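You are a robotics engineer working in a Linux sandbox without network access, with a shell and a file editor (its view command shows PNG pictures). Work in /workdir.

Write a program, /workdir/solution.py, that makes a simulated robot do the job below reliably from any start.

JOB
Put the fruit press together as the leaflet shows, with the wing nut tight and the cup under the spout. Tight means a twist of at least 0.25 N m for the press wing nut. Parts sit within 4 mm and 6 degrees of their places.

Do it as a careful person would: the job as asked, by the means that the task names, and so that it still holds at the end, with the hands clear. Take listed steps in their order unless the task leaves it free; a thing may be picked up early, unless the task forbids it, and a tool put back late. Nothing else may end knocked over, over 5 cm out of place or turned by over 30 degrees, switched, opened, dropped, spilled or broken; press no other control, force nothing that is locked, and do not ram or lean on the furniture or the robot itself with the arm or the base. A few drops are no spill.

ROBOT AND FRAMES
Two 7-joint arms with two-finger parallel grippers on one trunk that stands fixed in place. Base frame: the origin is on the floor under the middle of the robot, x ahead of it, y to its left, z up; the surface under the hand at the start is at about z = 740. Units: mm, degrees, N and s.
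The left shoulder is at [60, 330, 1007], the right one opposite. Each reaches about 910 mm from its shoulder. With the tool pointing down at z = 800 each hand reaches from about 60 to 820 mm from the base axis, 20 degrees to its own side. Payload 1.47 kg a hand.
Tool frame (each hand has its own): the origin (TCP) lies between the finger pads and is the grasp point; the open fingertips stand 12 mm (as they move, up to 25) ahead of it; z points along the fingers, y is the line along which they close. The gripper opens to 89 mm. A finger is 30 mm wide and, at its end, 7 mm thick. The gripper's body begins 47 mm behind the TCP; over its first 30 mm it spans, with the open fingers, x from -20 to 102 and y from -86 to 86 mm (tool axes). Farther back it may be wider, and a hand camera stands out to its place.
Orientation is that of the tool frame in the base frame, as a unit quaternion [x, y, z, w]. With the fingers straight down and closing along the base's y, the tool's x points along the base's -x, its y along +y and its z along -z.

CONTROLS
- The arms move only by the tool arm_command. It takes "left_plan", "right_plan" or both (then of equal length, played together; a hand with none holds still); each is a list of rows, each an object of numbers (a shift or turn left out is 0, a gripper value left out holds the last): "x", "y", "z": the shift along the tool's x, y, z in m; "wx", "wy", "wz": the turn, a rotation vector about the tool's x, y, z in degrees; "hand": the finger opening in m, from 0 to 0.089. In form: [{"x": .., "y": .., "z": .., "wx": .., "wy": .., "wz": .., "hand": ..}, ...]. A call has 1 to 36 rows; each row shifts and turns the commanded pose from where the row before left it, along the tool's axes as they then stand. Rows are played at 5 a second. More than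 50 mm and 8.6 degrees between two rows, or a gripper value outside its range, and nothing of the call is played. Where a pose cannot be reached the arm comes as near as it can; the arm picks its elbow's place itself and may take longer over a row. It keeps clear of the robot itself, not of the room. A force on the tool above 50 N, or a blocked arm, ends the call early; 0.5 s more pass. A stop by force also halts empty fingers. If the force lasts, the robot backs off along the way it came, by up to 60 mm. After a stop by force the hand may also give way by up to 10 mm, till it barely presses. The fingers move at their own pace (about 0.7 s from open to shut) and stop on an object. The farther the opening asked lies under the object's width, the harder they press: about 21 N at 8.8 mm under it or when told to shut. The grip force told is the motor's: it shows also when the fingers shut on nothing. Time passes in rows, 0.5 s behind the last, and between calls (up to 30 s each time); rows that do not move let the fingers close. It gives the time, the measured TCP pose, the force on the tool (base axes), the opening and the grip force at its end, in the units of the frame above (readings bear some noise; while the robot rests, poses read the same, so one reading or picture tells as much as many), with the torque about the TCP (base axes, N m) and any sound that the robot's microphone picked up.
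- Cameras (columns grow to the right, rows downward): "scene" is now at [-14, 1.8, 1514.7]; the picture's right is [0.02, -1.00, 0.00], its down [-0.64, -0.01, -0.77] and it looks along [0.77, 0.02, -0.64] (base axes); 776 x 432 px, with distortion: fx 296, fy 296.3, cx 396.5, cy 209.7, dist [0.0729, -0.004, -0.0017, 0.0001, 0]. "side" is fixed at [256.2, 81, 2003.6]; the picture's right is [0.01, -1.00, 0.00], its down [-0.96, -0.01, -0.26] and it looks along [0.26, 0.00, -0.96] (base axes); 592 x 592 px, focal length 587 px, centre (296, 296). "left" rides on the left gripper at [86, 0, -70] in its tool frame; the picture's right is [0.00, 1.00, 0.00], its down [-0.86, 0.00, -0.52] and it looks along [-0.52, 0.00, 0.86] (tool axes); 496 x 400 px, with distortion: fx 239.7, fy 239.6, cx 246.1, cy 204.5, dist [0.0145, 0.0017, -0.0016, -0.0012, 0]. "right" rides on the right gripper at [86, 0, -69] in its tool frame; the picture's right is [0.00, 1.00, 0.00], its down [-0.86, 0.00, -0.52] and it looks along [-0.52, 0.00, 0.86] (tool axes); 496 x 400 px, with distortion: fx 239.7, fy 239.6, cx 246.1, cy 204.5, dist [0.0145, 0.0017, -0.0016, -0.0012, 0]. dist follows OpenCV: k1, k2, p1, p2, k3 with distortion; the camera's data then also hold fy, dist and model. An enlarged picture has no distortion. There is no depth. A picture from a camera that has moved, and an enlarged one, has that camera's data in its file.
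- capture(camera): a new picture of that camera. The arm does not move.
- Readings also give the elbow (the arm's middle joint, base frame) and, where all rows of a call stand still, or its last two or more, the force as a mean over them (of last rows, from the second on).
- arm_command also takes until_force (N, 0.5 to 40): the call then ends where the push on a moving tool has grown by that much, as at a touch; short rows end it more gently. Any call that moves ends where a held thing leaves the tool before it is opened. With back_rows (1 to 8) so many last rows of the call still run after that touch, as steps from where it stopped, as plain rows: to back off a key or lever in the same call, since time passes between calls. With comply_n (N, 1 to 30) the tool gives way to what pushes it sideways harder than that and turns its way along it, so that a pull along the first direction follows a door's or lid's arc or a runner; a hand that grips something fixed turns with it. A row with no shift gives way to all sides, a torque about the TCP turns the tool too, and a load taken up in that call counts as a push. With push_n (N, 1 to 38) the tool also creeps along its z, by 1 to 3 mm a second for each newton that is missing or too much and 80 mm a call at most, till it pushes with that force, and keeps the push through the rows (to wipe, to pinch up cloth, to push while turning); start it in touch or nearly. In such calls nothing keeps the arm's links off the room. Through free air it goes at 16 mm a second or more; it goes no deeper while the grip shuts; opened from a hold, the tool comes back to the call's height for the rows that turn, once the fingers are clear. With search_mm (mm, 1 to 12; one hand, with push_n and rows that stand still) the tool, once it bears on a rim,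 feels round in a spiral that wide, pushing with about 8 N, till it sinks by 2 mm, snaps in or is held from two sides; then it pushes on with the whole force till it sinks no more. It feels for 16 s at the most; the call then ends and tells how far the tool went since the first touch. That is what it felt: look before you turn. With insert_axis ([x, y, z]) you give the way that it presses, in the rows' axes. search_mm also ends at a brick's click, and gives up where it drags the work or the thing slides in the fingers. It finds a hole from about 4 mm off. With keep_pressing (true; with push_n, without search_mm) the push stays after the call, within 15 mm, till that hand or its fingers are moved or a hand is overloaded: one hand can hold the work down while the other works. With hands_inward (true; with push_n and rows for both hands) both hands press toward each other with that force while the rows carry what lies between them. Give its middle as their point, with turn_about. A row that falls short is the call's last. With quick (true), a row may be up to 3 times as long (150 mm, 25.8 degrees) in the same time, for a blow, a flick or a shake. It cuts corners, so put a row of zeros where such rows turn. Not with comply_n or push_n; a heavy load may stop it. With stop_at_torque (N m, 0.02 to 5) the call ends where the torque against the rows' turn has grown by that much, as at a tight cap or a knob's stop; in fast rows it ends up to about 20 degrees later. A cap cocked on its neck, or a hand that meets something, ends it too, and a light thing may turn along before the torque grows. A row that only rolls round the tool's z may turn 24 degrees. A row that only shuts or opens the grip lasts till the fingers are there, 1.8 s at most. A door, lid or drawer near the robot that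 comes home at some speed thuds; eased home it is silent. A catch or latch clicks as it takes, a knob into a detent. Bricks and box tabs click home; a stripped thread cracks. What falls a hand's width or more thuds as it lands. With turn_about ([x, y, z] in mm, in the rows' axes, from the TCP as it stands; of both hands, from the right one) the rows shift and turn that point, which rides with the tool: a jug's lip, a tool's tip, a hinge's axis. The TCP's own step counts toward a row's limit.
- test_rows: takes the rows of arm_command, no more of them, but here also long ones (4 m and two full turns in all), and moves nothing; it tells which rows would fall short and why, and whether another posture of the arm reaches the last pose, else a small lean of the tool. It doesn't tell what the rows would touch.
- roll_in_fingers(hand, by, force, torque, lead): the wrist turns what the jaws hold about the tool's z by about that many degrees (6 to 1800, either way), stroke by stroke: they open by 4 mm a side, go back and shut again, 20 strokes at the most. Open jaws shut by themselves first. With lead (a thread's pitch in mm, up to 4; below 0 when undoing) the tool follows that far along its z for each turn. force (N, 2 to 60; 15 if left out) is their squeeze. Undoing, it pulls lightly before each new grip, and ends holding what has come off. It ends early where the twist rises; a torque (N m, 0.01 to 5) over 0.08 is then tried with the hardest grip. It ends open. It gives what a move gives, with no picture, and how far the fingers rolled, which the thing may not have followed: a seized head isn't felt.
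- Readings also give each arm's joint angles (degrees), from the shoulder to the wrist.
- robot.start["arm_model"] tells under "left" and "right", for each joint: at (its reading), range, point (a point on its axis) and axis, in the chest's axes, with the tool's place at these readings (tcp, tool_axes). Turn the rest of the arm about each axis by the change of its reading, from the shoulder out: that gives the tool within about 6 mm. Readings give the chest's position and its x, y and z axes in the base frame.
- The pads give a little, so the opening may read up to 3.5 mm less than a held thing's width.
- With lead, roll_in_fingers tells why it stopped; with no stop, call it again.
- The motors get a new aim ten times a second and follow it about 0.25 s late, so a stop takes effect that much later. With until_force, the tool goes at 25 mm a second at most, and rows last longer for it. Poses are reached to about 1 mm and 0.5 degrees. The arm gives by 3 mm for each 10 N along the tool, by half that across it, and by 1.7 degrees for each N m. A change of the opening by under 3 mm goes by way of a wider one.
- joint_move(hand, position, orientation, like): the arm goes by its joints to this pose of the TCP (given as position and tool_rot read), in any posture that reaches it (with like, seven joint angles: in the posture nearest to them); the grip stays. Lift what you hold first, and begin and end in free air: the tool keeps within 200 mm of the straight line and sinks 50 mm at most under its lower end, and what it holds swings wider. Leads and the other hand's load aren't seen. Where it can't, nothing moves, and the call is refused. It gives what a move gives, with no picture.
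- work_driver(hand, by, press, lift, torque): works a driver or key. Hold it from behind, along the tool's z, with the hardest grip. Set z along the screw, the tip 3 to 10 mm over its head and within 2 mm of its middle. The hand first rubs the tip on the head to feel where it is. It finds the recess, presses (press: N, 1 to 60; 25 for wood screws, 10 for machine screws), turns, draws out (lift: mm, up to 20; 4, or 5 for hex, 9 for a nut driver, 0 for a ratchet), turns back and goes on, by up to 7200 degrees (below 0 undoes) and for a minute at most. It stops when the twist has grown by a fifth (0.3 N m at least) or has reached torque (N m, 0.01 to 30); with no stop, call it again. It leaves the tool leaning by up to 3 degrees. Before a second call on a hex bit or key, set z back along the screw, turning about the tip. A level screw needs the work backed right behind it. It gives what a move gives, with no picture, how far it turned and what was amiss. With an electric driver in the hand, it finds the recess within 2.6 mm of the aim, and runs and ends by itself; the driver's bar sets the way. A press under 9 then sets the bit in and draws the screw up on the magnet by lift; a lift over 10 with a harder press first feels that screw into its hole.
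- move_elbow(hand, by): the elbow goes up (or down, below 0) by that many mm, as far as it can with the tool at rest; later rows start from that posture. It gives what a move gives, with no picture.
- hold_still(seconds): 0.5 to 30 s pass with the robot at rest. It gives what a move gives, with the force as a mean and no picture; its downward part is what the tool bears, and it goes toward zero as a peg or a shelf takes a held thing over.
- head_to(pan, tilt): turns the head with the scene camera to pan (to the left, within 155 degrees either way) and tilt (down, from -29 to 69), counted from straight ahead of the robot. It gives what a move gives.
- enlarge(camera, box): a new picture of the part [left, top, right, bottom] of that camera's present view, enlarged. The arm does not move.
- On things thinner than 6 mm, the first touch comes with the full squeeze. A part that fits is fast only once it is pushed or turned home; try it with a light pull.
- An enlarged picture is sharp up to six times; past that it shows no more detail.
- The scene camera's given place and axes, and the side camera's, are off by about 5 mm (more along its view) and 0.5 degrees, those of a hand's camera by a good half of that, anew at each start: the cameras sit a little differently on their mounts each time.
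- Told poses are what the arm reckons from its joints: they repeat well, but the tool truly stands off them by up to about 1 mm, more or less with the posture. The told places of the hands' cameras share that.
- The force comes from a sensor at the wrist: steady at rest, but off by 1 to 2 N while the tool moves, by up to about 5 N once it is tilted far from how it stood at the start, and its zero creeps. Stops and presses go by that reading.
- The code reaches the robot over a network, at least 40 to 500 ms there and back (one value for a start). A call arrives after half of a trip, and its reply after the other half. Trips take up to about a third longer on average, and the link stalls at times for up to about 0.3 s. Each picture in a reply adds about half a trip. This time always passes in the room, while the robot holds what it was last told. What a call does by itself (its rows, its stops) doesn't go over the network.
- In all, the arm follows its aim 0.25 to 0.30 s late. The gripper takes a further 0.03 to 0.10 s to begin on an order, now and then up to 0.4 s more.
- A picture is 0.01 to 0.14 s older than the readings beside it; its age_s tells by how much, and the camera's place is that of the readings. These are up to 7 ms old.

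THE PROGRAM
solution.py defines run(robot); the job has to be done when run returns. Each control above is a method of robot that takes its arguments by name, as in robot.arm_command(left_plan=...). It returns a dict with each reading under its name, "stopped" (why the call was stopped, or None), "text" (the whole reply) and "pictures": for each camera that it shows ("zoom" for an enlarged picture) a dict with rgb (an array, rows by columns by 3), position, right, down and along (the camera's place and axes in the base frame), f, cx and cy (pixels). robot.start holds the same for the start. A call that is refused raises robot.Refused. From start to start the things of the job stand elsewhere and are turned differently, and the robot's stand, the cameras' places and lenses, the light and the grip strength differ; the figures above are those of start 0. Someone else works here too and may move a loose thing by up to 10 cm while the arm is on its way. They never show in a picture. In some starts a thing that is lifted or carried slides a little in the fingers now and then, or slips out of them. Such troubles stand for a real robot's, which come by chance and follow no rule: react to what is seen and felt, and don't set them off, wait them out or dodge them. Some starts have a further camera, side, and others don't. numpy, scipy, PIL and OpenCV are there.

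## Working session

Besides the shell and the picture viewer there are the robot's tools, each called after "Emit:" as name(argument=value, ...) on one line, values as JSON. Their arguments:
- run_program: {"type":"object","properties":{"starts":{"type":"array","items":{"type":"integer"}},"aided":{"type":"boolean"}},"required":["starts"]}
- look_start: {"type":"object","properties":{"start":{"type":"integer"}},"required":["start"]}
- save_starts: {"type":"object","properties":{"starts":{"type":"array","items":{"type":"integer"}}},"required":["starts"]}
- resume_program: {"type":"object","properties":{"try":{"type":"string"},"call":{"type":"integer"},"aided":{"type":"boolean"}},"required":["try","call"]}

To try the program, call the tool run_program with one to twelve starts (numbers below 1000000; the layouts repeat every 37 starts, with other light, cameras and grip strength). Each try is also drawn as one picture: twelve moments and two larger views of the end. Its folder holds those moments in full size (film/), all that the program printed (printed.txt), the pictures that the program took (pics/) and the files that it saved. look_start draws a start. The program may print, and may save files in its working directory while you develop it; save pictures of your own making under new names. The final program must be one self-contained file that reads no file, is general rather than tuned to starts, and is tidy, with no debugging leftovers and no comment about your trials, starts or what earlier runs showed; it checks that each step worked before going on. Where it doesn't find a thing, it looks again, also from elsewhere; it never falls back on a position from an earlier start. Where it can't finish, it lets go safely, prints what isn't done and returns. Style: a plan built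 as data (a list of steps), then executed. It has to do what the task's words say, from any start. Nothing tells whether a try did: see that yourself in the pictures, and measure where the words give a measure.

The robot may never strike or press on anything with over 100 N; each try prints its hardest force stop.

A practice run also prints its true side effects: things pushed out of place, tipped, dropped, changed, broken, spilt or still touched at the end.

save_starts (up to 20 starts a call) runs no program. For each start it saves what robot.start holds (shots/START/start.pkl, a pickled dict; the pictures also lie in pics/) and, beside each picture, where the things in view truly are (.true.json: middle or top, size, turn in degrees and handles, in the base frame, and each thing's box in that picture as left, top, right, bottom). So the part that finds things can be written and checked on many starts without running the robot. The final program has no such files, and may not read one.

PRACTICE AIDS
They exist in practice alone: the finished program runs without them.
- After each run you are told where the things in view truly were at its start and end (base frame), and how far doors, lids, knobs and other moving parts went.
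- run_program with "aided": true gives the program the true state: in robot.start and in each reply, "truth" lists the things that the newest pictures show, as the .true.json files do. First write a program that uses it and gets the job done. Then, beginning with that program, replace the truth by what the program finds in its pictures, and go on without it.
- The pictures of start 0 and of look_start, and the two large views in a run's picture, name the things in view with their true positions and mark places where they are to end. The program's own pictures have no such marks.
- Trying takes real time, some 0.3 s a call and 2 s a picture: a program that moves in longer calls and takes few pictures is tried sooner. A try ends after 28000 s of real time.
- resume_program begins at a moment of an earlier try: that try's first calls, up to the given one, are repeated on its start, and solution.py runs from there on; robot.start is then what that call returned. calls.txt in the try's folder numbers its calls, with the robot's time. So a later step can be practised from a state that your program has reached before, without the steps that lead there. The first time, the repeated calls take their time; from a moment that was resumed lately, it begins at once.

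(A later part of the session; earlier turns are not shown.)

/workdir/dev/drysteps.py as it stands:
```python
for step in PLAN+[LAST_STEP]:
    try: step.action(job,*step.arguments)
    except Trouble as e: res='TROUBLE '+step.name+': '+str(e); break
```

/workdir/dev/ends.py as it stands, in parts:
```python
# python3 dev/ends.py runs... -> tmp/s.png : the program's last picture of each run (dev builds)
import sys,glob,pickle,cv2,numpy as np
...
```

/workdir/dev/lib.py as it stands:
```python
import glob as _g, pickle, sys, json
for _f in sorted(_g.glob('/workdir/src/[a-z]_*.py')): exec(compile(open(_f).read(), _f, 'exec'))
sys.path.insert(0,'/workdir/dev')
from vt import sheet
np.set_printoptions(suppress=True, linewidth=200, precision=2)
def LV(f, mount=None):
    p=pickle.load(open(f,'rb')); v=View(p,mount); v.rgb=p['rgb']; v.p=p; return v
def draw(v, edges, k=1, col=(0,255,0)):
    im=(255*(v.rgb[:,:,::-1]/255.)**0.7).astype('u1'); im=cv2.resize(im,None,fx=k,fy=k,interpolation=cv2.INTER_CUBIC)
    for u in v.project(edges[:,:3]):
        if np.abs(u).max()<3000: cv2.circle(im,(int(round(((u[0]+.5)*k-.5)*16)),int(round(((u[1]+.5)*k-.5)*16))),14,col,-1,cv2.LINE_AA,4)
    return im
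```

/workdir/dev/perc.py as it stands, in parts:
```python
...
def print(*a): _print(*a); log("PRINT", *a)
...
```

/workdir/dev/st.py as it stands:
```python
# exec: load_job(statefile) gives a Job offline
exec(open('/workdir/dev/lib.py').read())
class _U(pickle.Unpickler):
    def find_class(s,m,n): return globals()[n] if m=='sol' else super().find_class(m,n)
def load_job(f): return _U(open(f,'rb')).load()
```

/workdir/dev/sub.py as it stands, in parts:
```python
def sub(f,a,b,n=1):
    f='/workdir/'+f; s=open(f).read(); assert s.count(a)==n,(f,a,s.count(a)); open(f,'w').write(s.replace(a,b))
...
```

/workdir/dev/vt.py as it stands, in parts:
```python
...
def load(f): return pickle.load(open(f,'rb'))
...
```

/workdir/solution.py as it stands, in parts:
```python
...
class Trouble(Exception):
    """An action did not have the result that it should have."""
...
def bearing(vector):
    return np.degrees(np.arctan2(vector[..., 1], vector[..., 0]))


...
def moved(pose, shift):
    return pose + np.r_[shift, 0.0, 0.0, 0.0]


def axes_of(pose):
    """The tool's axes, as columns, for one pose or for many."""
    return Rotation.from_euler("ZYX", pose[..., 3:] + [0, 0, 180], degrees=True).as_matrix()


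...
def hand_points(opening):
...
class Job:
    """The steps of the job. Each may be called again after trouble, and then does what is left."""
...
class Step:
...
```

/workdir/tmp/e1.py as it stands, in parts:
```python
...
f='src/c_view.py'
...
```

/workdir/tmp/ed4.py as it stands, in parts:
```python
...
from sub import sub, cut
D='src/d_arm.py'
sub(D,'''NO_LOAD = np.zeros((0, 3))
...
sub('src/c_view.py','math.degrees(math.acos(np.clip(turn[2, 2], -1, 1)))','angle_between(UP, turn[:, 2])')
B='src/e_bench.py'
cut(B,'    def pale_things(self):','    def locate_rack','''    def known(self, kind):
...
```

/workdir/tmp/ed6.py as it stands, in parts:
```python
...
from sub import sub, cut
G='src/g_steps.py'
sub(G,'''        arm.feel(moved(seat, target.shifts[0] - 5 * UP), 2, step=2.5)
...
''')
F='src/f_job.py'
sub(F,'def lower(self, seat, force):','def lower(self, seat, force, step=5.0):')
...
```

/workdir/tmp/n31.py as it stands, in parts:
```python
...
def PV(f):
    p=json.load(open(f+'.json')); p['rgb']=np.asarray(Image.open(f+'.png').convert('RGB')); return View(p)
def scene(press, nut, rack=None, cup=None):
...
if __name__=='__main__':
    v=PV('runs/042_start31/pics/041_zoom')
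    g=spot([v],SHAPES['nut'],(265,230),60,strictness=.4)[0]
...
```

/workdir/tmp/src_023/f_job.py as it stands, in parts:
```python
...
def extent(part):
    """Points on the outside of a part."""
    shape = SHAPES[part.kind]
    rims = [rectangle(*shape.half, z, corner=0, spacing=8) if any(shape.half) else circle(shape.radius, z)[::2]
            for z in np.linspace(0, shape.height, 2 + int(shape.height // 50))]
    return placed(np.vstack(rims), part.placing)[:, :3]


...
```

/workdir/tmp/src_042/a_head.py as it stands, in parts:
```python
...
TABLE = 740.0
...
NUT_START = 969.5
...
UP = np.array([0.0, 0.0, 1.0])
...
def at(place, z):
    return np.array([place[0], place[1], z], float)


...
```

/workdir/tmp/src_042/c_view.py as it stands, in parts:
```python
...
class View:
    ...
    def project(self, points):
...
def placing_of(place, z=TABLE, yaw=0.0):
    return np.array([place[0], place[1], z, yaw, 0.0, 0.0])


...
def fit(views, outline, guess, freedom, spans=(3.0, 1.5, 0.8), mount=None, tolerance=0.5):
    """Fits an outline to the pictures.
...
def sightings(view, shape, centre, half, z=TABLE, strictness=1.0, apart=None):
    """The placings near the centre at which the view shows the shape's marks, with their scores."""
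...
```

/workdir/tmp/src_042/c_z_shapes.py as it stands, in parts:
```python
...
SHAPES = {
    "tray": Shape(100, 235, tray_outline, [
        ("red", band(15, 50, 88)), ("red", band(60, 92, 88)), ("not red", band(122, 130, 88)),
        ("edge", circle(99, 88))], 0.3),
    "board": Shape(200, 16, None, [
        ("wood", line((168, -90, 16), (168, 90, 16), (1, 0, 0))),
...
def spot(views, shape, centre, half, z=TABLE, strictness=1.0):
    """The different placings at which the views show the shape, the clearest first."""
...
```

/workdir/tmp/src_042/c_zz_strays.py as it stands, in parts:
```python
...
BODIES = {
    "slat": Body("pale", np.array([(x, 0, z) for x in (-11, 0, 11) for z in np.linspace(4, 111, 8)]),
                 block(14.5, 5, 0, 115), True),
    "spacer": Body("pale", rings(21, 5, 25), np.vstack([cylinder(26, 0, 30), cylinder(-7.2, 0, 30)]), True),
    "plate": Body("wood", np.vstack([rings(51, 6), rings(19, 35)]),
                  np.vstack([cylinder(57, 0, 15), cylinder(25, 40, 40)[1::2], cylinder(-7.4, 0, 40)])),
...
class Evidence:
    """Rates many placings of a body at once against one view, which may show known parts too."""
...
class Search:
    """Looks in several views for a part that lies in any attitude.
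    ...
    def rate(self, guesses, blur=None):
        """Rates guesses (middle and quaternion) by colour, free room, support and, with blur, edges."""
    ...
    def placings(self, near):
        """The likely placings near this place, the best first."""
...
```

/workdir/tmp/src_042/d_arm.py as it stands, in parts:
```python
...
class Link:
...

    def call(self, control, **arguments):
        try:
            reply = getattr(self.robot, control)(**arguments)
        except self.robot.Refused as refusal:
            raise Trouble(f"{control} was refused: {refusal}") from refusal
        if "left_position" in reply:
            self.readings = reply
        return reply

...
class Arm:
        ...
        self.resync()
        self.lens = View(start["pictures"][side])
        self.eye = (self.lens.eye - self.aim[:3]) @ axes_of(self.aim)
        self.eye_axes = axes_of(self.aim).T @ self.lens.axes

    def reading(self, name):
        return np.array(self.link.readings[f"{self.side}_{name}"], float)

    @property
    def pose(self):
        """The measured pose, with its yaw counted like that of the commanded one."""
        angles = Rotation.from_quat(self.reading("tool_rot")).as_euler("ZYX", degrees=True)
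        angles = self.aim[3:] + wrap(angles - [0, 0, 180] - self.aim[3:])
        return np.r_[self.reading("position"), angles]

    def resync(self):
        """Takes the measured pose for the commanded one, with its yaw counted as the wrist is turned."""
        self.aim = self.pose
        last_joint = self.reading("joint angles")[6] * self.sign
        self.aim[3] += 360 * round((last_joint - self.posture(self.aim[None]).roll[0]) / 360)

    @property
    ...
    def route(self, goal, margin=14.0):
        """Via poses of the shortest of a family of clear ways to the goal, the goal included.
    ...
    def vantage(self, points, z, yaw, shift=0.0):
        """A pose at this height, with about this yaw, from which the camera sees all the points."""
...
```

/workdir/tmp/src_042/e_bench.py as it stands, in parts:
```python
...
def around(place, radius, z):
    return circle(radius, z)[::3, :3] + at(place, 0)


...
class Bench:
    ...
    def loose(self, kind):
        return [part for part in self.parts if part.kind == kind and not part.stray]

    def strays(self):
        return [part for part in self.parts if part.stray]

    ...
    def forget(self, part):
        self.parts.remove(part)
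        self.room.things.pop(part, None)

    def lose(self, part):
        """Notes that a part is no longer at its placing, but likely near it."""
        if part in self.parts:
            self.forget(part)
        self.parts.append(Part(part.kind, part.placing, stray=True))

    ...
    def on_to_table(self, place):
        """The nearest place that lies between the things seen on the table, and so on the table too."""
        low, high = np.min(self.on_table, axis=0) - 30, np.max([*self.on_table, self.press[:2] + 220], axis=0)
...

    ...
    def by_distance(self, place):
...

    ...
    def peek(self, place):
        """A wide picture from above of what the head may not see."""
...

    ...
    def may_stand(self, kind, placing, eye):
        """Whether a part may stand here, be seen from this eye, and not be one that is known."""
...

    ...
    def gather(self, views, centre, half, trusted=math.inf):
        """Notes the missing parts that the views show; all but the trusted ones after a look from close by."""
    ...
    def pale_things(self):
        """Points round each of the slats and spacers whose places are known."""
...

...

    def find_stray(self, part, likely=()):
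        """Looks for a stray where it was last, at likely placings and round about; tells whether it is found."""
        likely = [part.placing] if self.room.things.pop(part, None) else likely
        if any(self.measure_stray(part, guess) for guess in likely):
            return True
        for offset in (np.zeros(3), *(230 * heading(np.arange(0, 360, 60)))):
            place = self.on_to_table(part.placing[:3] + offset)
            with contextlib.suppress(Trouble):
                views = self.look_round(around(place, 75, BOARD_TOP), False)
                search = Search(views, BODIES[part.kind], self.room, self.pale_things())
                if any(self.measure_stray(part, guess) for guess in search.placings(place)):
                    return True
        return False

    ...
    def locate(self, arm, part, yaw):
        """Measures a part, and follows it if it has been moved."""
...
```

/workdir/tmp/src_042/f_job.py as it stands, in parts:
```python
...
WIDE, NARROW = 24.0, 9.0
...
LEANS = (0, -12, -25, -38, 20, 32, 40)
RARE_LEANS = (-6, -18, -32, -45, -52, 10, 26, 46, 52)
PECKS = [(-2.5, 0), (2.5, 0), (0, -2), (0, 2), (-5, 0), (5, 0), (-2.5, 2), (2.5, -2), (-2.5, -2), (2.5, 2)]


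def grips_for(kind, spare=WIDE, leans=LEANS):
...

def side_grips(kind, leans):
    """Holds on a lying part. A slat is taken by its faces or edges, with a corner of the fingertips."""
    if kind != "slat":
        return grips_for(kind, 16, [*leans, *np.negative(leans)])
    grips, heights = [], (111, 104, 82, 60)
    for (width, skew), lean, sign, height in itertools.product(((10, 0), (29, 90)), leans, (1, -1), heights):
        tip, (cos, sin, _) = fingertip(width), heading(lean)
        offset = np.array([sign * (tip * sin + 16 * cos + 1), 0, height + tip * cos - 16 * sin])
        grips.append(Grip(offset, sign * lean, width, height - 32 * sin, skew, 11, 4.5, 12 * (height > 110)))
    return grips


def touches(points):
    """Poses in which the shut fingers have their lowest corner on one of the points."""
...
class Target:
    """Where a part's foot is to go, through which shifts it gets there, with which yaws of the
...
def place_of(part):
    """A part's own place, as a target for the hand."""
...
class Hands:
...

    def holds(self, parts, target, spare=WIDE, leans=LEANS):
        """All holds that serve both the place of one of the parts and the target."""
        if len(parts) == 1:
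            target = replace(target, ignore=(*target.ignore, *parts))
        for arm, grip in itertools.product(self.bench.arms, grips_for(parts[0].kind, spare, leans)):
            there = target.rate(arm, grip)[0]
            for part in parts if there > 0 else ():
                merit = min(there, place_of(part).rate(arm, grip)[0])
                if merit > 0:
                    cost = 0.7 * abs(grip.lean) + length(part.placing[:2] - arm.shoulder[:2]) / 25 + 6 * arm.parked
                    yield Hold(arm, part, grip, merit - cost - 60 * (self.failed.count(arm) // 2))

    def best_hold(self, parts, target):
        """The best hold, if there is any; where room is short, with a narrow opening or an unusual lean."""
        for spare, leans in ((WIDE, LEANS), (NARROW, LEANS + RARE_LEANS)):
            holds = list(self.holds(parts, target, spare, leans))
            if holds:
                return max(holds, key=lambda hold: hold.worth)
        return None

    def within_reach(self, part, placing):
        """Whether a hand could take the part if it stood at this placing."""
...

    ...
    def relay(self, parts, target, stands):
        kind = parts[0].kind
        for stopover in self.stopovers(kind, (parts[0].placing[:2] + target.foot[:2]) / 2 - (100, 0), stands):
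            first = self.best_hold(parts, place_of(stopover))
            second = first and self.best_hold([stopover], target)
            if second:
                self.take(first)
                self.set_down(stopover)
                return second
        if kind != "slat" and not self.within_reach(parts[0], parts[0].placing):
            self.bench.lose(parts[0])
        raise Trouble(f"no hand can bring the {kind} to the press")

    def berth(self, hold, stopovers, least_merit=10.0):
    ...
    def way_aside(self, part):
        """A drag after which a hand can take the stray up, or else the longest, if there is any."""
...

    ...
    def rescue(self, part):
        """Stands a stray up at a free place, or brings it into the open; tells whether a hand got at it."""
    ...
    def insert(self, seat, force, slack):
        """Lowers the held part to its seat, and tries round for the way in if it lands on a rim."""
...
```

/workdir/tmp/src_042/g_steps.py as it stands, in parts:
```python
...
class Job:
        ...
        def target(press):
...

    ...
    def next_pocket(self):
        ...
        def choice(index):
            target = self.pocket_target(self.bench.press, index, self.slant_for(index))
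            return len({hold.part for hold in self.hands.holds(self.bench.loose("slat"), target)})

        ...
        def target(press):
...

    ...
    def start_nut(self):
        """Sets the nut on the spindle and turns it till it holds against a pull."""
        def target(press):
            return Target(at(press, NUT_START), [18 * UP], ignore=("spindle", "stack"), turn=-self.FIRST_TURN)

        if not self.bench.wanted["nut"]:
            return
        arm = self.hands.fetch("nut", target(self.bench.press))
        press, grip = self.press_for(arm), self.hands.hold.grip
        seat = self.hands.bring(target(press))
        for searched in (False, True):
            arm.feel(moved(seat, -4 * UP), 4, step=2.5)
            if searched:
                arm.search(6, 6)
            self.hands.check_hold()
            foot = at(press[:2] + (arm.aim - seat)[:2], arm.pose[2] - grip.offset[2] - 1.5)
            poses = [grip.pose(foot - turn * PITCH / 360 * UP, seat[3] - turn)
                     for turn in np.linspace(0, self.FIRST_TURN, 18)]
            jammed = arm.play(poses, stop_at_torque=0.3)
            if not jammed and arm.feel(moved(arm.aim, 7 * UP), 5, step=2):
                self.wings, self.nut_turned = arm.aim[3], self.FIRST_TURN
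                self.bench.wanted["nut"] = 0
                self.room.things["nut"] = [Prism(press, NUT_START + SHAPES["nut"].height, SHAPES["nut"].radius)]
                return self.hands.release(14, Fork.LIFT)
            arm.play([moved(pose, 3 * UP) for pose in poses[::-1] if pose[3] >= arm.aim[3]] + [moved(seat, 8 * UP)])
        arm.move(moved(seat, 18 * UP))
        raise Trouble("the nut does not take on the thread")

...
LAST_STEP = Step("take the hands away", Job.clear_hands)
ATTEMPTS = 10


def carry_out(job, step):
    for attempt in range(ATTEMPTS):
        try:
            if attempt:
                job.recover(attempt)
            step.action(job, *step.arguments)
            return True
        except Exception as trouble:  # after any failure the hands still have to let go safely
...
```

```bash
cd /workdir && cat > tmp/n31b.py <<'E'
__name__='x'
exec(open('/workdir/tmp/n31.py').read())
import os
R='runs/042_start31/'
pics=sorted([f[:-4] for f in os.listdir(R+'pics') if f.endswith('png') and not f.startswith('000')],key=lambda f:int(f.split('_')[0]))
calls=[l.split() for l in open(R+'calls.txt') if l.split()[-1] in('capture','enlarge')]
print(len(pics),len(calls))
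M={int(c[0]):p for c,p in zip(calls,pics)}
sel=[c for c in M if 284<=c<=292 or 517<=c<=532]
print([(c,M[c]) for c in sel])
ims=[]
for c in sel[:12]:
    a=Image.open(R+'pics/'+M[c]+'.png').convert('RGB'); a.thumbnail((400,320)); 
    from PIL import ImageDraw; ImageDraw.Draw(a).text((4,4),str(c),fill=(0,255,0)); ims.append(a)
im=Image.new('RGB',(1600,960))
for k,a in enumerate(ims): im.paste(a,((k%4)*400,(k//4)*320))
im.save('tmp/s.png')
pickle.dump(M,open('tmp/M31.pkl','wb'))
nut=np.array([270.78,210.41,740,92.55,0,0])
job=scene(placing_of((410,260),TABLE,-90),nut,placing_of((406,559),TABLE,92),placing_of((282,18))); b=job.bench; part=b.loose('nut')[0]
tgt=Target(at(b.press,NUT_START),[18*UP],ignore=('spindle','stack'),turn=-130)
for spare in (9,14):
  for skew in (-20.,-25.,-30.):
    res=[]
    for arm in b.arms:
        for gr in grips_for('nut',spare,LEANS):
            gr=replace(gr,skew=skew); m,y=place_of(part).rate(arm,gr)
            if m>0: res.append((round(m),arm.side,gr.lean,round(y),round(tgt.rate(arm,gr)[0])))
    print(spare,skew,sorted(res,reverse=True)[:5])
b.forget(part)
for c in (518,519):
    v=PV(R+'pics/'+M[c]); print(c,[(round(s/.38,2),p[:4].round(),b.may_stand('nut',p,v.eye)) for s,p in sightings(v,SHAPES['nut'],b.press,b.TABLE_HALF,strictness=.6)])
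E
timeout 200 python3 tmp/n31b.py
```

```text
533 533
[(284, '330_zoom'), (286, '332_left'), (289, '335_left'), (292, '338_left'), (517, '575_scene'), (518, '576_zoom'), (519, '577_zoom'), (522, '580_zoom'), (524, '582_zoom'), (526, '584_zoom'), (529, '587_zoom')]
9 -20.0 [(6, 'left', 40, -107, 35), (6, 'left', -38, 73, 20), (5, 'left', 32, -107, 35)]
9 -25.0 [(11, 'left', 40, -112, 35), (10, 'left', -38, 68, 20), (9, 'left', 32, -112, 35)]
9 -30.0 [(12, 'left', 40, -117, 35), (12, 'left', -38, 63, 20), (5, 'left', 32, -117, 35)]
14 -20.0 []
14 -25.0 [(2, 'left', 40, -112, 35), (2, 'left', -38, 68, 20), (1, 'left', 32, -112, 35)]
14 -30.0 [(4, 'left', 40, -117, 35), (4, 'left', -38, 63, 20), (2, 'left', 32, -117, 35)]
518 [(np.float32(1.03), array([277., 219., 740.,  90.]), True)]
519 [(np.float32(0.84), array([277., 219., 740., 110.]), True)]
```

View /workdir/tmp/s.png

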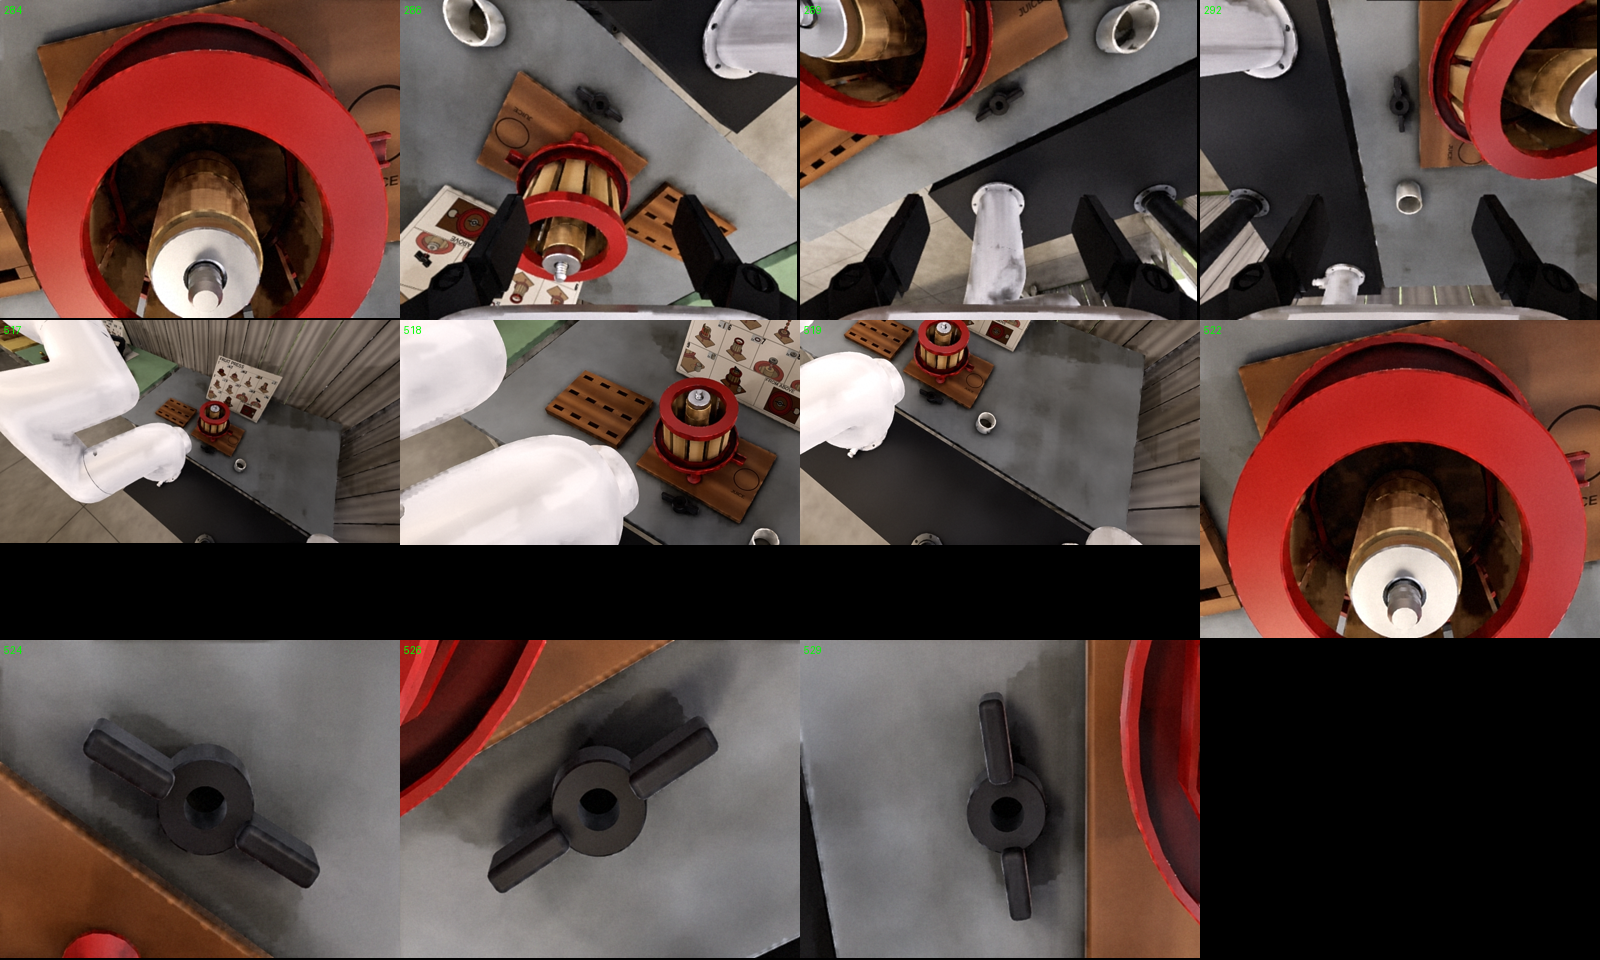

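```bash
cd /workdir && cat > tmp/n31c.py <<'E'
__name__='x'
exec(open('/workdir/tmp/n31.py').read())
R='runs/042_start31/'; M=pickle.load(open('tmp/M31.pkl','rb'))
nut=np.array([270.78,210.41,740,92.55,0,0])
job=scene(placing_of((410,260),TABLE,-90),nut,placing_of((406,559),TABLE,92),placing_of((282,18))); b=job.bench; part=b.loose('nut')[0]
b.forget(part)
V=lambda cs:[PV(R+'pics/'+M[c]) for c in cs]
t=time.time()
S=Search(V((286,289,292)),BODIES['nut'],b.room,b.pale_things())
from scipy.spatial.transform import Rotation as Ro
true=np.r_[nut[:3]+S.middle,Ro.from_euler('z',92.5,degrees=True).as_quat()][None]
print('true rate',S.rate(true),[S.rate(true,bl) for bl in Evidence.BLURS])
print('search',S.placings(nut),time.time()-t)
v=V((524,526,529))
for g in (nut,nut+[2,-2,1,4,3,-3]): print('fit',BODIES['nut'].fit(v,g))
zs=[c for c in M if 292<c<517 and 'zoom' in M[c]]; print(zs)
for c in zs[::3]:
    p=json.load(open(R+'pics/'+M[c]+'.json')); w=PV(R+'pics/'+M[c]); d=w.axes@np.r_[(w.size/2-w.centre)/w.focal,1]; print(c,(w.eye+d*(755-w.eye[2])/d[2]).round(),end='; ')
print()
print([l.strip() for l in open(R+'calls.txt')][496:518])
E
timeout 200 python3 tmp/n31c.py
```

```text
true rate [0.59] [array([0.22], dtype=float32), array([0.19], dtype=float32), array([0.14], dtype=float32)]
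search [] 9.498810291290283
fit (array([274.19, 213.36, 746.81,  91.68,  -4.71,  -4.55]), np.float64(0.5098039215686274))
fit (array([272.15, 208.76, 747.26,  97.05,   7.08,   2.24]), np.float64(0.5256410256410257))
[328, 331, 334, 350, 352, 355, 371, 373, 376, 395, 397, 400, 402, 405, 407, 410, 426, 429, 432, 447, 449, 452, 507, 510, 513]
328 [266. 212. 755.]; 350 [267. 213. 755.]; 371 [267. 215. 755.]; 395 [269. 216. 755.]; 402 [414. 257. 755.]; 410 [273. 221. 755.]; 432 [277. 222. 755.]; 452 [271. 225. 755.]; 513 [273. 223. 755.]; 
['497 1362.2 s capture', '498 1376.7 s arm_command', '499 1377.9 s move_elbow', '500 1378.2 s capture', '501 1382.3 s arm_command', '502 1382.7 s capture', '503 1386.8 s arm_command', '504 1387.1 s capture', '505 1400.0 s arm_command', '506 1401.7 s move_elbow', '507 1402.0 s enlarge', '508 1406.1 s arm_command', '509 1407.4 s move_elbow', '510 1407.7 s enlarge', '511 1411.8 s arm_command', '512 1413.2 s move_elbow', '513 1413.5 s enlarge', '514 1415.9 s arm_command', '515 1418.9 s joint_move', '516 1420.2 s head_to', '517 1420.5 s capture', '518 1421.6 s enlarge']
```

```bash
cd /workdir && cp solution.py tmp/solution_042.py && python3 - <<'E'
import sys; sys.path.insert(0,'dev')
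from sub import sub
f='src/f_job.py'
sub(f,'''RARE_LEANS = (-6, -18, -32, -45, -52, 10, 26, 46, 52)
''','''RARE_LEANS = (-6, -18, -32, -45, -52, 10, 26, 46, 52)
HUB_SKEWS = (-25.0, -13.0, 13.0, 25.0)
''')
sub(f,'''def side_grips(kind, leans):
''','''def grip_sets(kind):
    """The usual grips, then those for where room is short. The nut's hub may be taken askew of its wings."""
    yield grips_for(kind)
    yield grips_for(kind, NARROW, LEANS + RARE_LEANS)
    if kind == "nut":
        yield [replace(grip, skew=skew) for grip in grips_for(kind, NARROW) for skew in HUB_SKEWS]


def side_grips(kind, leans):
''')
sub(f,'''    def holds(self, parts, target, spare=WIDE, leans=LEANS):
        """All holds that serve both the place of one of the parts and the target."""
''','''    def holds(self, parts, target, grips):
        """The holds with these grips that serve both the place of one of the parts and the target."""
''')
sub(f,'''itertools.product(self.bench.arms, grips_for(parts[0].kind, spare, leans)):''','''itertools.product(self.bench.arms, grips):''')
sub(f,'''        """The best hold, if there is any; where room is short, with a narrow opening or an unusual lean."""
        for spare, leans in ((WIDE, LEANS), (NARROW, LEANS + RARE_LEANS)):
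            holds = list(self.holds(parts, target, spare, leans))
''','''        """The best hold, if there is any."""
        for grips in grip_sets(parts[0].kind):
            holds = list(self.holds(parts, target, grips))
''')
sub(f,'''        if kind != "slat" and not self.within_reach(parts[0], parts[0].placing):
            self.bench.lose(parts[0])
        raise Trouble(f"no hand can bring the {kind} to the press")
''','''        if kind != "slat":
            self.make_room(parts[0])
        raise Trouble(f"no hand can bring the {kind} to the press")

    def make_room(self, part):
        """Takes a close look at a part that seems out of reach, and draws it into the open if it is."""
        arm = self.bench.by_distance(part.placing)[0]
        self.bench.locate(arm, part, bearing(part.placing[:3] - arm.shoulder) + self.bench.side)
        if not self.within_reach(part, part.placing):
            self.rescue(part)
''')
g='src/g_steps.py'
sub(g,'''self.hands.holds(self.bench.loose("slat"), target)})''','''self.hands.holds(self.bench.loose("slat"), target, grips_for("slat"))})''')
sub(g,'''self.wings, self.nut_turned = arm.aim[3], self.FIRST_TURN''','''self.wings, self.nut_turned = arm.aim[3] - grip.skew, self.FIRST_TURN''')
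sub(g,'''ATTEMPTS = 10


def carry_out(job, step):
    for attempt in range(ATTEMPTS):
        try:
''','''ATTEMPTS = 10
PATIENCE_S = 1200.0


def carry_out(job, step):
    link = job.bench.link
    deadline = link.time + PATIENCE_S
    for attempt in itertools.takewhile(lambda _: link.time < deadline, range(ATTEMPTS)):
        try:
''')
sub('src/d_arm.py','''    def call(self, control, **arguments):
''','''    @property
    def time(self):
        return self.readings["time_s"]

    def call(self, control, **arguments):
''')
e='src/e_bench.py'
sub(e,'''    def find_stray(self, part, likely=()):
        """Looks for a stray where it was last, at likely placings and round about; tells whether it is found."""
        likely = [part.placing] if self.room.things.pop(part, None) else likely
''','''    def find_standing(self, part):
        """Looks round a stray's last place for the part standing on the table; tells whether it does."""
        with contextlib.suppress(Trouble):
            self.gather([self.peek(self.on_to_table(part.placing))], part.placing, 170)
        return part not in self.parts

    def find_stray(self, part, likely=()):
        """Looks for a stray where it was last, at likely placings and round about; tells whether it lies there.

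        The nut's edges are faint against its shadow, so it is first looked for as it would stand.
        """
        likely = [part.placing] if self.room.things.pop(part, None) else likely
        if part.kind == "nut" and self.find_standing(part):
            return False
''')
E
awk 'length>120' src/*.py; grep -n 'def sightings' -A32 src/c_view.py; cat > tmp/n31d.py <<'E'
__name__='x'
exec(open('/workdir/tmp/n31.py').read())
R='runs/042_start31/'; M=pickle.load(open('tmp/M31.pkl','rb'))
for nut in ([270.78,210.41,740,92.55,0,0],[277,219,740,90,0,0],[273,212,740,96,0,0],[269,208,740,89,0,0]):
    nut=np.array(nut,float)
    job=scene(placing_of((410,260),TABLE,-90),nut,placing_of((406,559),TABLE,92),placing_of((282,18))); b=job.bench; part=b.loose('nut')[0]
    tgt=Target(at(b.press,NUT_START),[18*UP],ignore=('spindle','stack'),turn=-130)
    t=time.time(); h=job.hands.best_hold([part],tgt); print(nut[:4],h and (h.arm.side,h.grip.lean,h.grip.skew,place_of(part).rate(h.arm,h.grip)),round(time.time()-t,1))
    if h:
        arm,grip=h.arm,h.grip; src=place_of(part); yaw=src.rate(arm,grip)[1]; goal=grip.pose(src.foot,yaw,src.tilt)
        hand=goal[:3]+hand_points(grip.width)@axes_of(goal).T; rise=(SHAPES['nut'].extent(part.placing)@UP).max()-(hand@UP).min()+9
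        v=arm.vantage(around(nut,64,767),878,yaw); arm.aim=v; arm.opening=41.6
        print('  vantage',v,'route',arm.route(moved(goal,rise*UP)))
        arm.aim=moved(goal,45*UP); arm.opening=32.6; arm.load=(SHAPES['nut'].extent(part.placing)-goal[:3])@axes_of(goal); b.forget(part)
        seat=grip.pose(tgt.foot,tgt.rate(arm,grip)[1]); print('  carry',arm.route(moved(seat,18*UP)))
b.lose(part); st=b.strays()[0]
for c in (286,289,292):
    v=PV(R+'pics/'+M[c]); print(c,[(round(s/.38,2),p[:4].round(),b.may_stand('nut',p,v.eye)) for s,p in sightings(v,SHAPES['nut'],st.placing,170,strictness=.6)])
E
timeout 200 python3 tmp/n31d.py
```

```text
251:def sightings(view, shape, centre, half, z=TABLE, strictness=1.0, apart=None):
252-    """The placings near the centre at which the view shows the shape's marks, with their scores."""
253-    size = max(length(marks[:, :2]).max() for _, marks in shape.marks)
254-    step = max(2.0, size / 55)
255-    levels = {level for _, marks in shape.marks for level in marks[:, 2].round()}
256-    plans = {level: Plan(view, centre, z + level, np.add(half, size), step) for level in levels}
257-    scores = []
258-    for yaw in shape.yaws:
259-        score = 1.0
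260-        for layer, marks in shape.marks:
261-            turned, heights = placed(marks, placing_of((0, 0), 0, yaw)), marks[:, 2].round()
262-            total = sum(plans[level].total(layer, turned[heights == level]) for level in set(heights))
263-            score = score * np.maximum(total / len(marks), 0)
264-        scores.append(score)
265-    points, best = next(iter(plans.values())).points[..., :2], np.max(scores, axis=0)
266-    best *= (np.abs(points - centre[:2]) <= half).all(-1)
267-    found = []
268-    while best.max() > strictness * shape.least_score:
269-        cell = np.unravel_index(best.argmax(), best.shape)
270-        yaw = shape.yaws[np.argmax([score[cell] for score in scores])]
271-        found.append((best[cell], placing_of(points[cell], z, yaw)))
272-        best *= length(points - points[cell]) > (apart or 1.5 * shape.radius)
273-    return found
[270.78 210.41 740.    92.55] ('left', 32, -25.0, (np.float64(8.640064162514136), np.float64(-112.44999999999999))) 1.1
  vantage [ 270.78  210.41  918.   -112.45    0.      0.  ] route [array([ 270.78,  210.41,  918.  , -112.45,    0.  ,    0.  ]), array([ 209.2 ,  242.98,  990.47, -112.45,   32.  ,    0.  ]), array([ 269.66,  207.69,  810.47, -112.45,   32.  ,    0.  ])]
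  carry [array([ 209.2 ,  242.98,  927.47, -112.45,   32.  ,    0.  ]), array([ 342.95,  275.63, 1069.97,   55.  ,   32.  ,    0.  ]), array([ 411.69,  262.41, 1019.97,   55.  ,   32.  ,    0.  ])]
[277. 219. 740.  90.] None 1.1
[273. 212. 740.  96.] None 1.1
[269. 208. 740.  89.] ('left', 40, -25.0, (np.float64(16.876521798374455), np.float64(-116.0))) 1.1
  vantage [ 269.  208.  918. -116.    0.    0.] route [array([ 266.05,  201.96,  810.25, -116.  ,   40.  ,    0.  ])]
  carry [array([ 266.05,  201.96,  997.25, -116.  ,   40.  ,    0.  ]), array([ 413.86,  265.51, 1069.75,   55.  ,   40.  ,    0.  ]), array([ 413.86,  265.51, 1019.75,   55.  ,   40.  ,    0.  ])]
286 [(np.float32(0.96), array([268., 217., 740.,  90.]), True)]
289 [(np.float32(1.12), array([274., 209., 740.,  90.]), True), (np.float32(0.72), array([184.,  61., 740.,  90.]), np.False_), (np.float32(0.69), array([186., 353., 740.,  90.]), True), (np.float32(0.61), array([184., 211., 740.,  90.]), np.False_)]
292 [(np.float32(0.8), array([280., 213., 740.,  90.]), True), (np.float32(0.63), array([182., 151., 740.,  90.]), np.False_)]
```

```bash
cd /workdir && cat > tmp/n31e.py <<'E'
__name__='x'
exec(open('/workdir/tmp/n31.py').read())
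R='runs/042_start31/'; M=pickle.load(open('tmp/M31.pkl','rb'))
w=PV(R+'pics/'+M[292])
for y in (100,210,300):
    pts=np.array([(x,y,740.) for x in range(170,250,5)]); px=w.project(pts).round().astype(int); print(y,[(int(p[0]),round(float(w.image[q[1],q[0]].mean()),1)) for p,q in zip(pts,px)])
w=PV(R+'pics/036_zoom'); print('washer',spot([w],SHAPES['washer'],(240,600),100,strictness=.6))
for margin in (30,10):
  for nut in ([273,212,740,96,0,0],[277,219,740,90,0,0],[275,260,740,90,0,0]):
    nut=np.array(nut,float)
    job=scene(placing_of((410,260),TABLE,-90),nut,placing_of((406,559),TABLE,92),placing_of((282,18))); b=job.bench; part=b.loose('nut')[0]
    b.on_table=[np.array(p,float) for p in ((235+30-margin,600),(289,-142),(646,-83),(469,651))]
    t=time.time(); print(margin,nut[:4],'reach',job.hands.within_reach(part,nut)); b.room.things.pop(part); a=job.hands.way_aside(part)
    print('   ',a and (a[0].side,a[1][1],(a[1][-1]-a[1][1])[:2]),round(time.time()-t,1))
E
timeout 200 python3 tmp/n31e.py
```

```text
100 [(170, 3.4), (175, 3.5), (180, 3.3), (185, 4.7), (190, 4.9), (195, 4.8), (200, 4.9), (205, 4.9), (210, 4.9), (215, 4.9), (220, 4.9), (225, 4.9), (230, 4.9), (235, 4.9), (240, 4.9), (245, 4.8)]
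210 [(170, 3.1), (175, 2.9), (180, 2.9), (185, 3.3), (190, 4.7), (195, 4.7), (200, 4.8), (205, 4.8), (210, 4.7), (215, 4.8), (220, 4.8), (225, 4.8), (230, 4.8), (235, 4.8), (240, 4.8), (245, 4.7)]
300 [(170, 3.3), (175, 3.3), (180, 3.1), (185, 4.8), (190, 5.1), (195, 5.1), (200, 5.0), (205, 5.0), (210, 5.1), (215, 5.1), (220, 5.0), (225, 5.0), (230, 5.0), (235, 5.0), (240, 5.0), (245, 5.0)]
washer [array([239.7, 693.7, 740. ,   0. ,   0. ,   0. ])]
30 [273. 212. 740.  96.] reach False
    ('left', array([ 263.48,  212.47,  778.08, -100.  ,   50.  ,    0.  ]), array([-47.19, -16.53])) 1.0
30 [277. 219. 740.  90.] reach False
    ('left', array([ 265.66,  201.86,  778.08, -120.  ,   50.  ,    0.  ]), array([-47.78, -14.73])) 0.9
30 [275. 260. 740.  90.] reach False
    ('left', array([ 273.51,  225.55,  800.08, -100.  ,   50.  ,    0.  ]), array([-50.,   0.])) 0.8
10 [273. 212. 740.  96.] reach False
    ('left', array([ 263.48,  212.47,  778.08, -100.  ,   50.  ,    0.  ]), array([-47.19, -16.53])) 0.8
10 [277. 219. 740.  90.] reach False
    ('left', array([ 265.66,  201.86,  778.08, -120.  ,   50.  ,    0.  ]), array([-47.78, -14.73])) 0.9
10 [275. 260. 740.  90.] reach False
    ('left', array([ 273.51,  225.55,  800.08, -100.  ,   50.  ,    0.  ]), array([-50.,   0.])) 0.7
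```

```bash
cd /workdir && export OMP_NUM_THREADS=1 OPENBLAS_NUM_THREADS=1; (timeout 150 python3 dev/dry.py 1 3 0 > tmp/d1.txt 2>&1 & timeout 150 python3 dev/dry.py 1 3 14 > tmp/d2.txt 2>&1; wait); cat tmp/d1.txt tmp/d2.txt | cut -c1-300 | tail; cat src/[a-z]_*.py > solution.py; python3 -m py_compile solution.py; diff tmp/solution_042.py solution.py; python3 - <<'E'
import pickle, importlib.util, types
spec=importlib.util.spec_from_file_location('s','/workdir/solution.py'); m=importlib.util.module_from_spec(spec)
import sys; sys.modules['s']=m; spec.loader.exec_module(m)
class R:
    class Refused(Exception): pass
    start=pickle.load(open('/workdir/shots/0/start.pkl','rb'))
job=m.Job(R()); print('time',job.bench.link.time)
n=[0]
def bad(job):
    n[0]+=1; job.bench.link.readings=dict(job.bench.link.readings,time_s=job.bench.link.time+500); raise m.Trouble('x')
print(m.carry_out(job,m.Step('ok',lambda job:None)), m.carry_out(job,m.Step('bad',bad)), n, m.carry_out(job,m.Step('ok',lambda job:None)))
E
ls runs | sed 's/.*start//' | sort -nu | tr '\n' ' '
```

```text
0 [618. 174.] ok sim793 calls348 pics54 cpu43 [9. 8.] plR+40 spR+40 spL+40 spR+32 L L L L L L L L L L L L hoR+0 > hoL+0 waL-12 nuL-12 cuL+20
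14 [413.  78.] ok sim801 calls338 pics52 cpu53 [-32.   8.] plR+40 spL+40 spL+40 spR+0 L L L L L L L L L L L L hoR+0 waL+20 nuR+0 cuR+32
846a847,850
>     @property
>     def time(self):
>         return self.readings["time_s"]
> 
1482a1487,1492
>     def find_standing(self, part):
>         """Looks round a stray's last place for the part standing on the table; tells whether it does."""
>         with contextlib.suppress(Trouble):
>             self.gather([self.peek(self.on_to_table(part.placing))], part.placing, 170)
>         return part not in self.parts
> 
1484c1494,1497
<         """Looks for a stray where it was last, at likely placings and round about; tells whether it is found."""
---
>         """Looks for a stray where it was last, at likely placings and round about; tells whether it lies there.
> 
>         The nut's edges are faint against its shadow, so it is first looked for as it would stand.
>         """
1485a1499,1500
>         if part.kind == "nut" and self.find_standing(part):
>             return False
1606a1622
> HUB_SKEWS = (-25.0, -13.0, 13.0, 25.0)
1622a1639,1646
> def grip_sets(kind):
>     """The usual grips, then those for where room is short. The nut's hub may be taken askew of its wings."""
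>     yield grips_for(kind)
>     yield grips_for(kind, NARROW, LEANS + RARE_LEANS)
>     if kind == "nut":
>         yield [replace(grip, skew=skew) for grip in grips_for(kind, NARROW) for skew in HUB_SKEWS]
> 
> 
1711,1712c1735,1736
<     def holds(self, parts, target, spare=WIDE, leans=LEANS):
<         """All holds that serve both the place of one of the parts and the target."""
---
>     def holds(self, parts, target, grips):
>         """The holds with these grips that serve both the place of one of the parts and the target."""
1715c1739
<         for arm, grip in itertools.product(self.bench.arms, grips_for(parts[0].kind, spare, leans)):
---
>         for arm, grip in itertools.product(self.bench.arms, grips):
1724,1726c1748,1750
<         """The best hold, if there is any; where room is short, with a narrow opening or an unusual lean."""
<         for spare, leans in ((WIDE, LEANS), (NARROW, LEANS + RARE_LEANS)):
<             holds = list(self.holds(parts, target, spare, leans))
---
>         """The best hold, if there is any."""
>         for grips in grip_sets(parts[0].kind):
>             holds = list(self.holds(parts, target, grips))
1770,1771c1794,1795
<         if kind != "slat" and not self.within_reach(parts[0], parts[0].placing):
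<             self.bench.lose(parts[0])
---
>         if kind != "slat":
>             self.make_room(parts[0])
1773a1798,1804
>     def make_room(self, part):
>         """Takes a close look at a part that seems out of reach, and draws it into the open if it is."""
>         arm = self.bench.by_distance(part.placing)[0]
>         self.bench.locate(arm, part, bearing(part.placing[:3] - arm.shoulder) + self.bench.side)
>         if not self.within_reach(part, part.placing):
>             self.rescue(part)
> 
2207c2238
<             return len({hold.part for hold in self.hands.holds(self.bench.loose("slat"), target)})
---
>             return len({hold.part for hold in self.hands.holds(self.bench.loose("slat"), target, grips_for("slat"))})
2282c2313
<                 self.wings, self.nut_turned = arm.aim[3], self.FIRST_TURN
---
>                 self.wings, self.nut_turned = arm.aim[3] - grip.skew, self.FIRST_TURN
2369a2401
> PATIENCE_S = 1200.0
2373c2405,2407
<     for attempt in range(ATTEMPTS):
---
>     link = job.bench.link
>     deadline = link.time + PATIENCE_S
>     for attempt in itertools.takewhile(lambda _: link.time < deadline, range(ATTEMPTS)):
time 0.0
bad: x
bad: x
bad: x
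True False [3] True
0 1 2 3 4 5 7 9 12 19 20 21 22 23 24 25 26 27 28 29 30 31 32 33 34 35 36 38 39 40 41 43 44 45 47 48 50 51 52 53 54 55 56 59 74 75 76 77 78 79 80 82 85 86 89 1001 2003 3005 4007 5018 6011 7013 8016 9029 10003 11006 
```

```bash
cd /workdir && rm -rf tmp/src_043 && cp -r src tmp/src_043; md5sum solution.py
```

```text
71f2e1fc2529641bc40f83f6769b862c  solution.py
```

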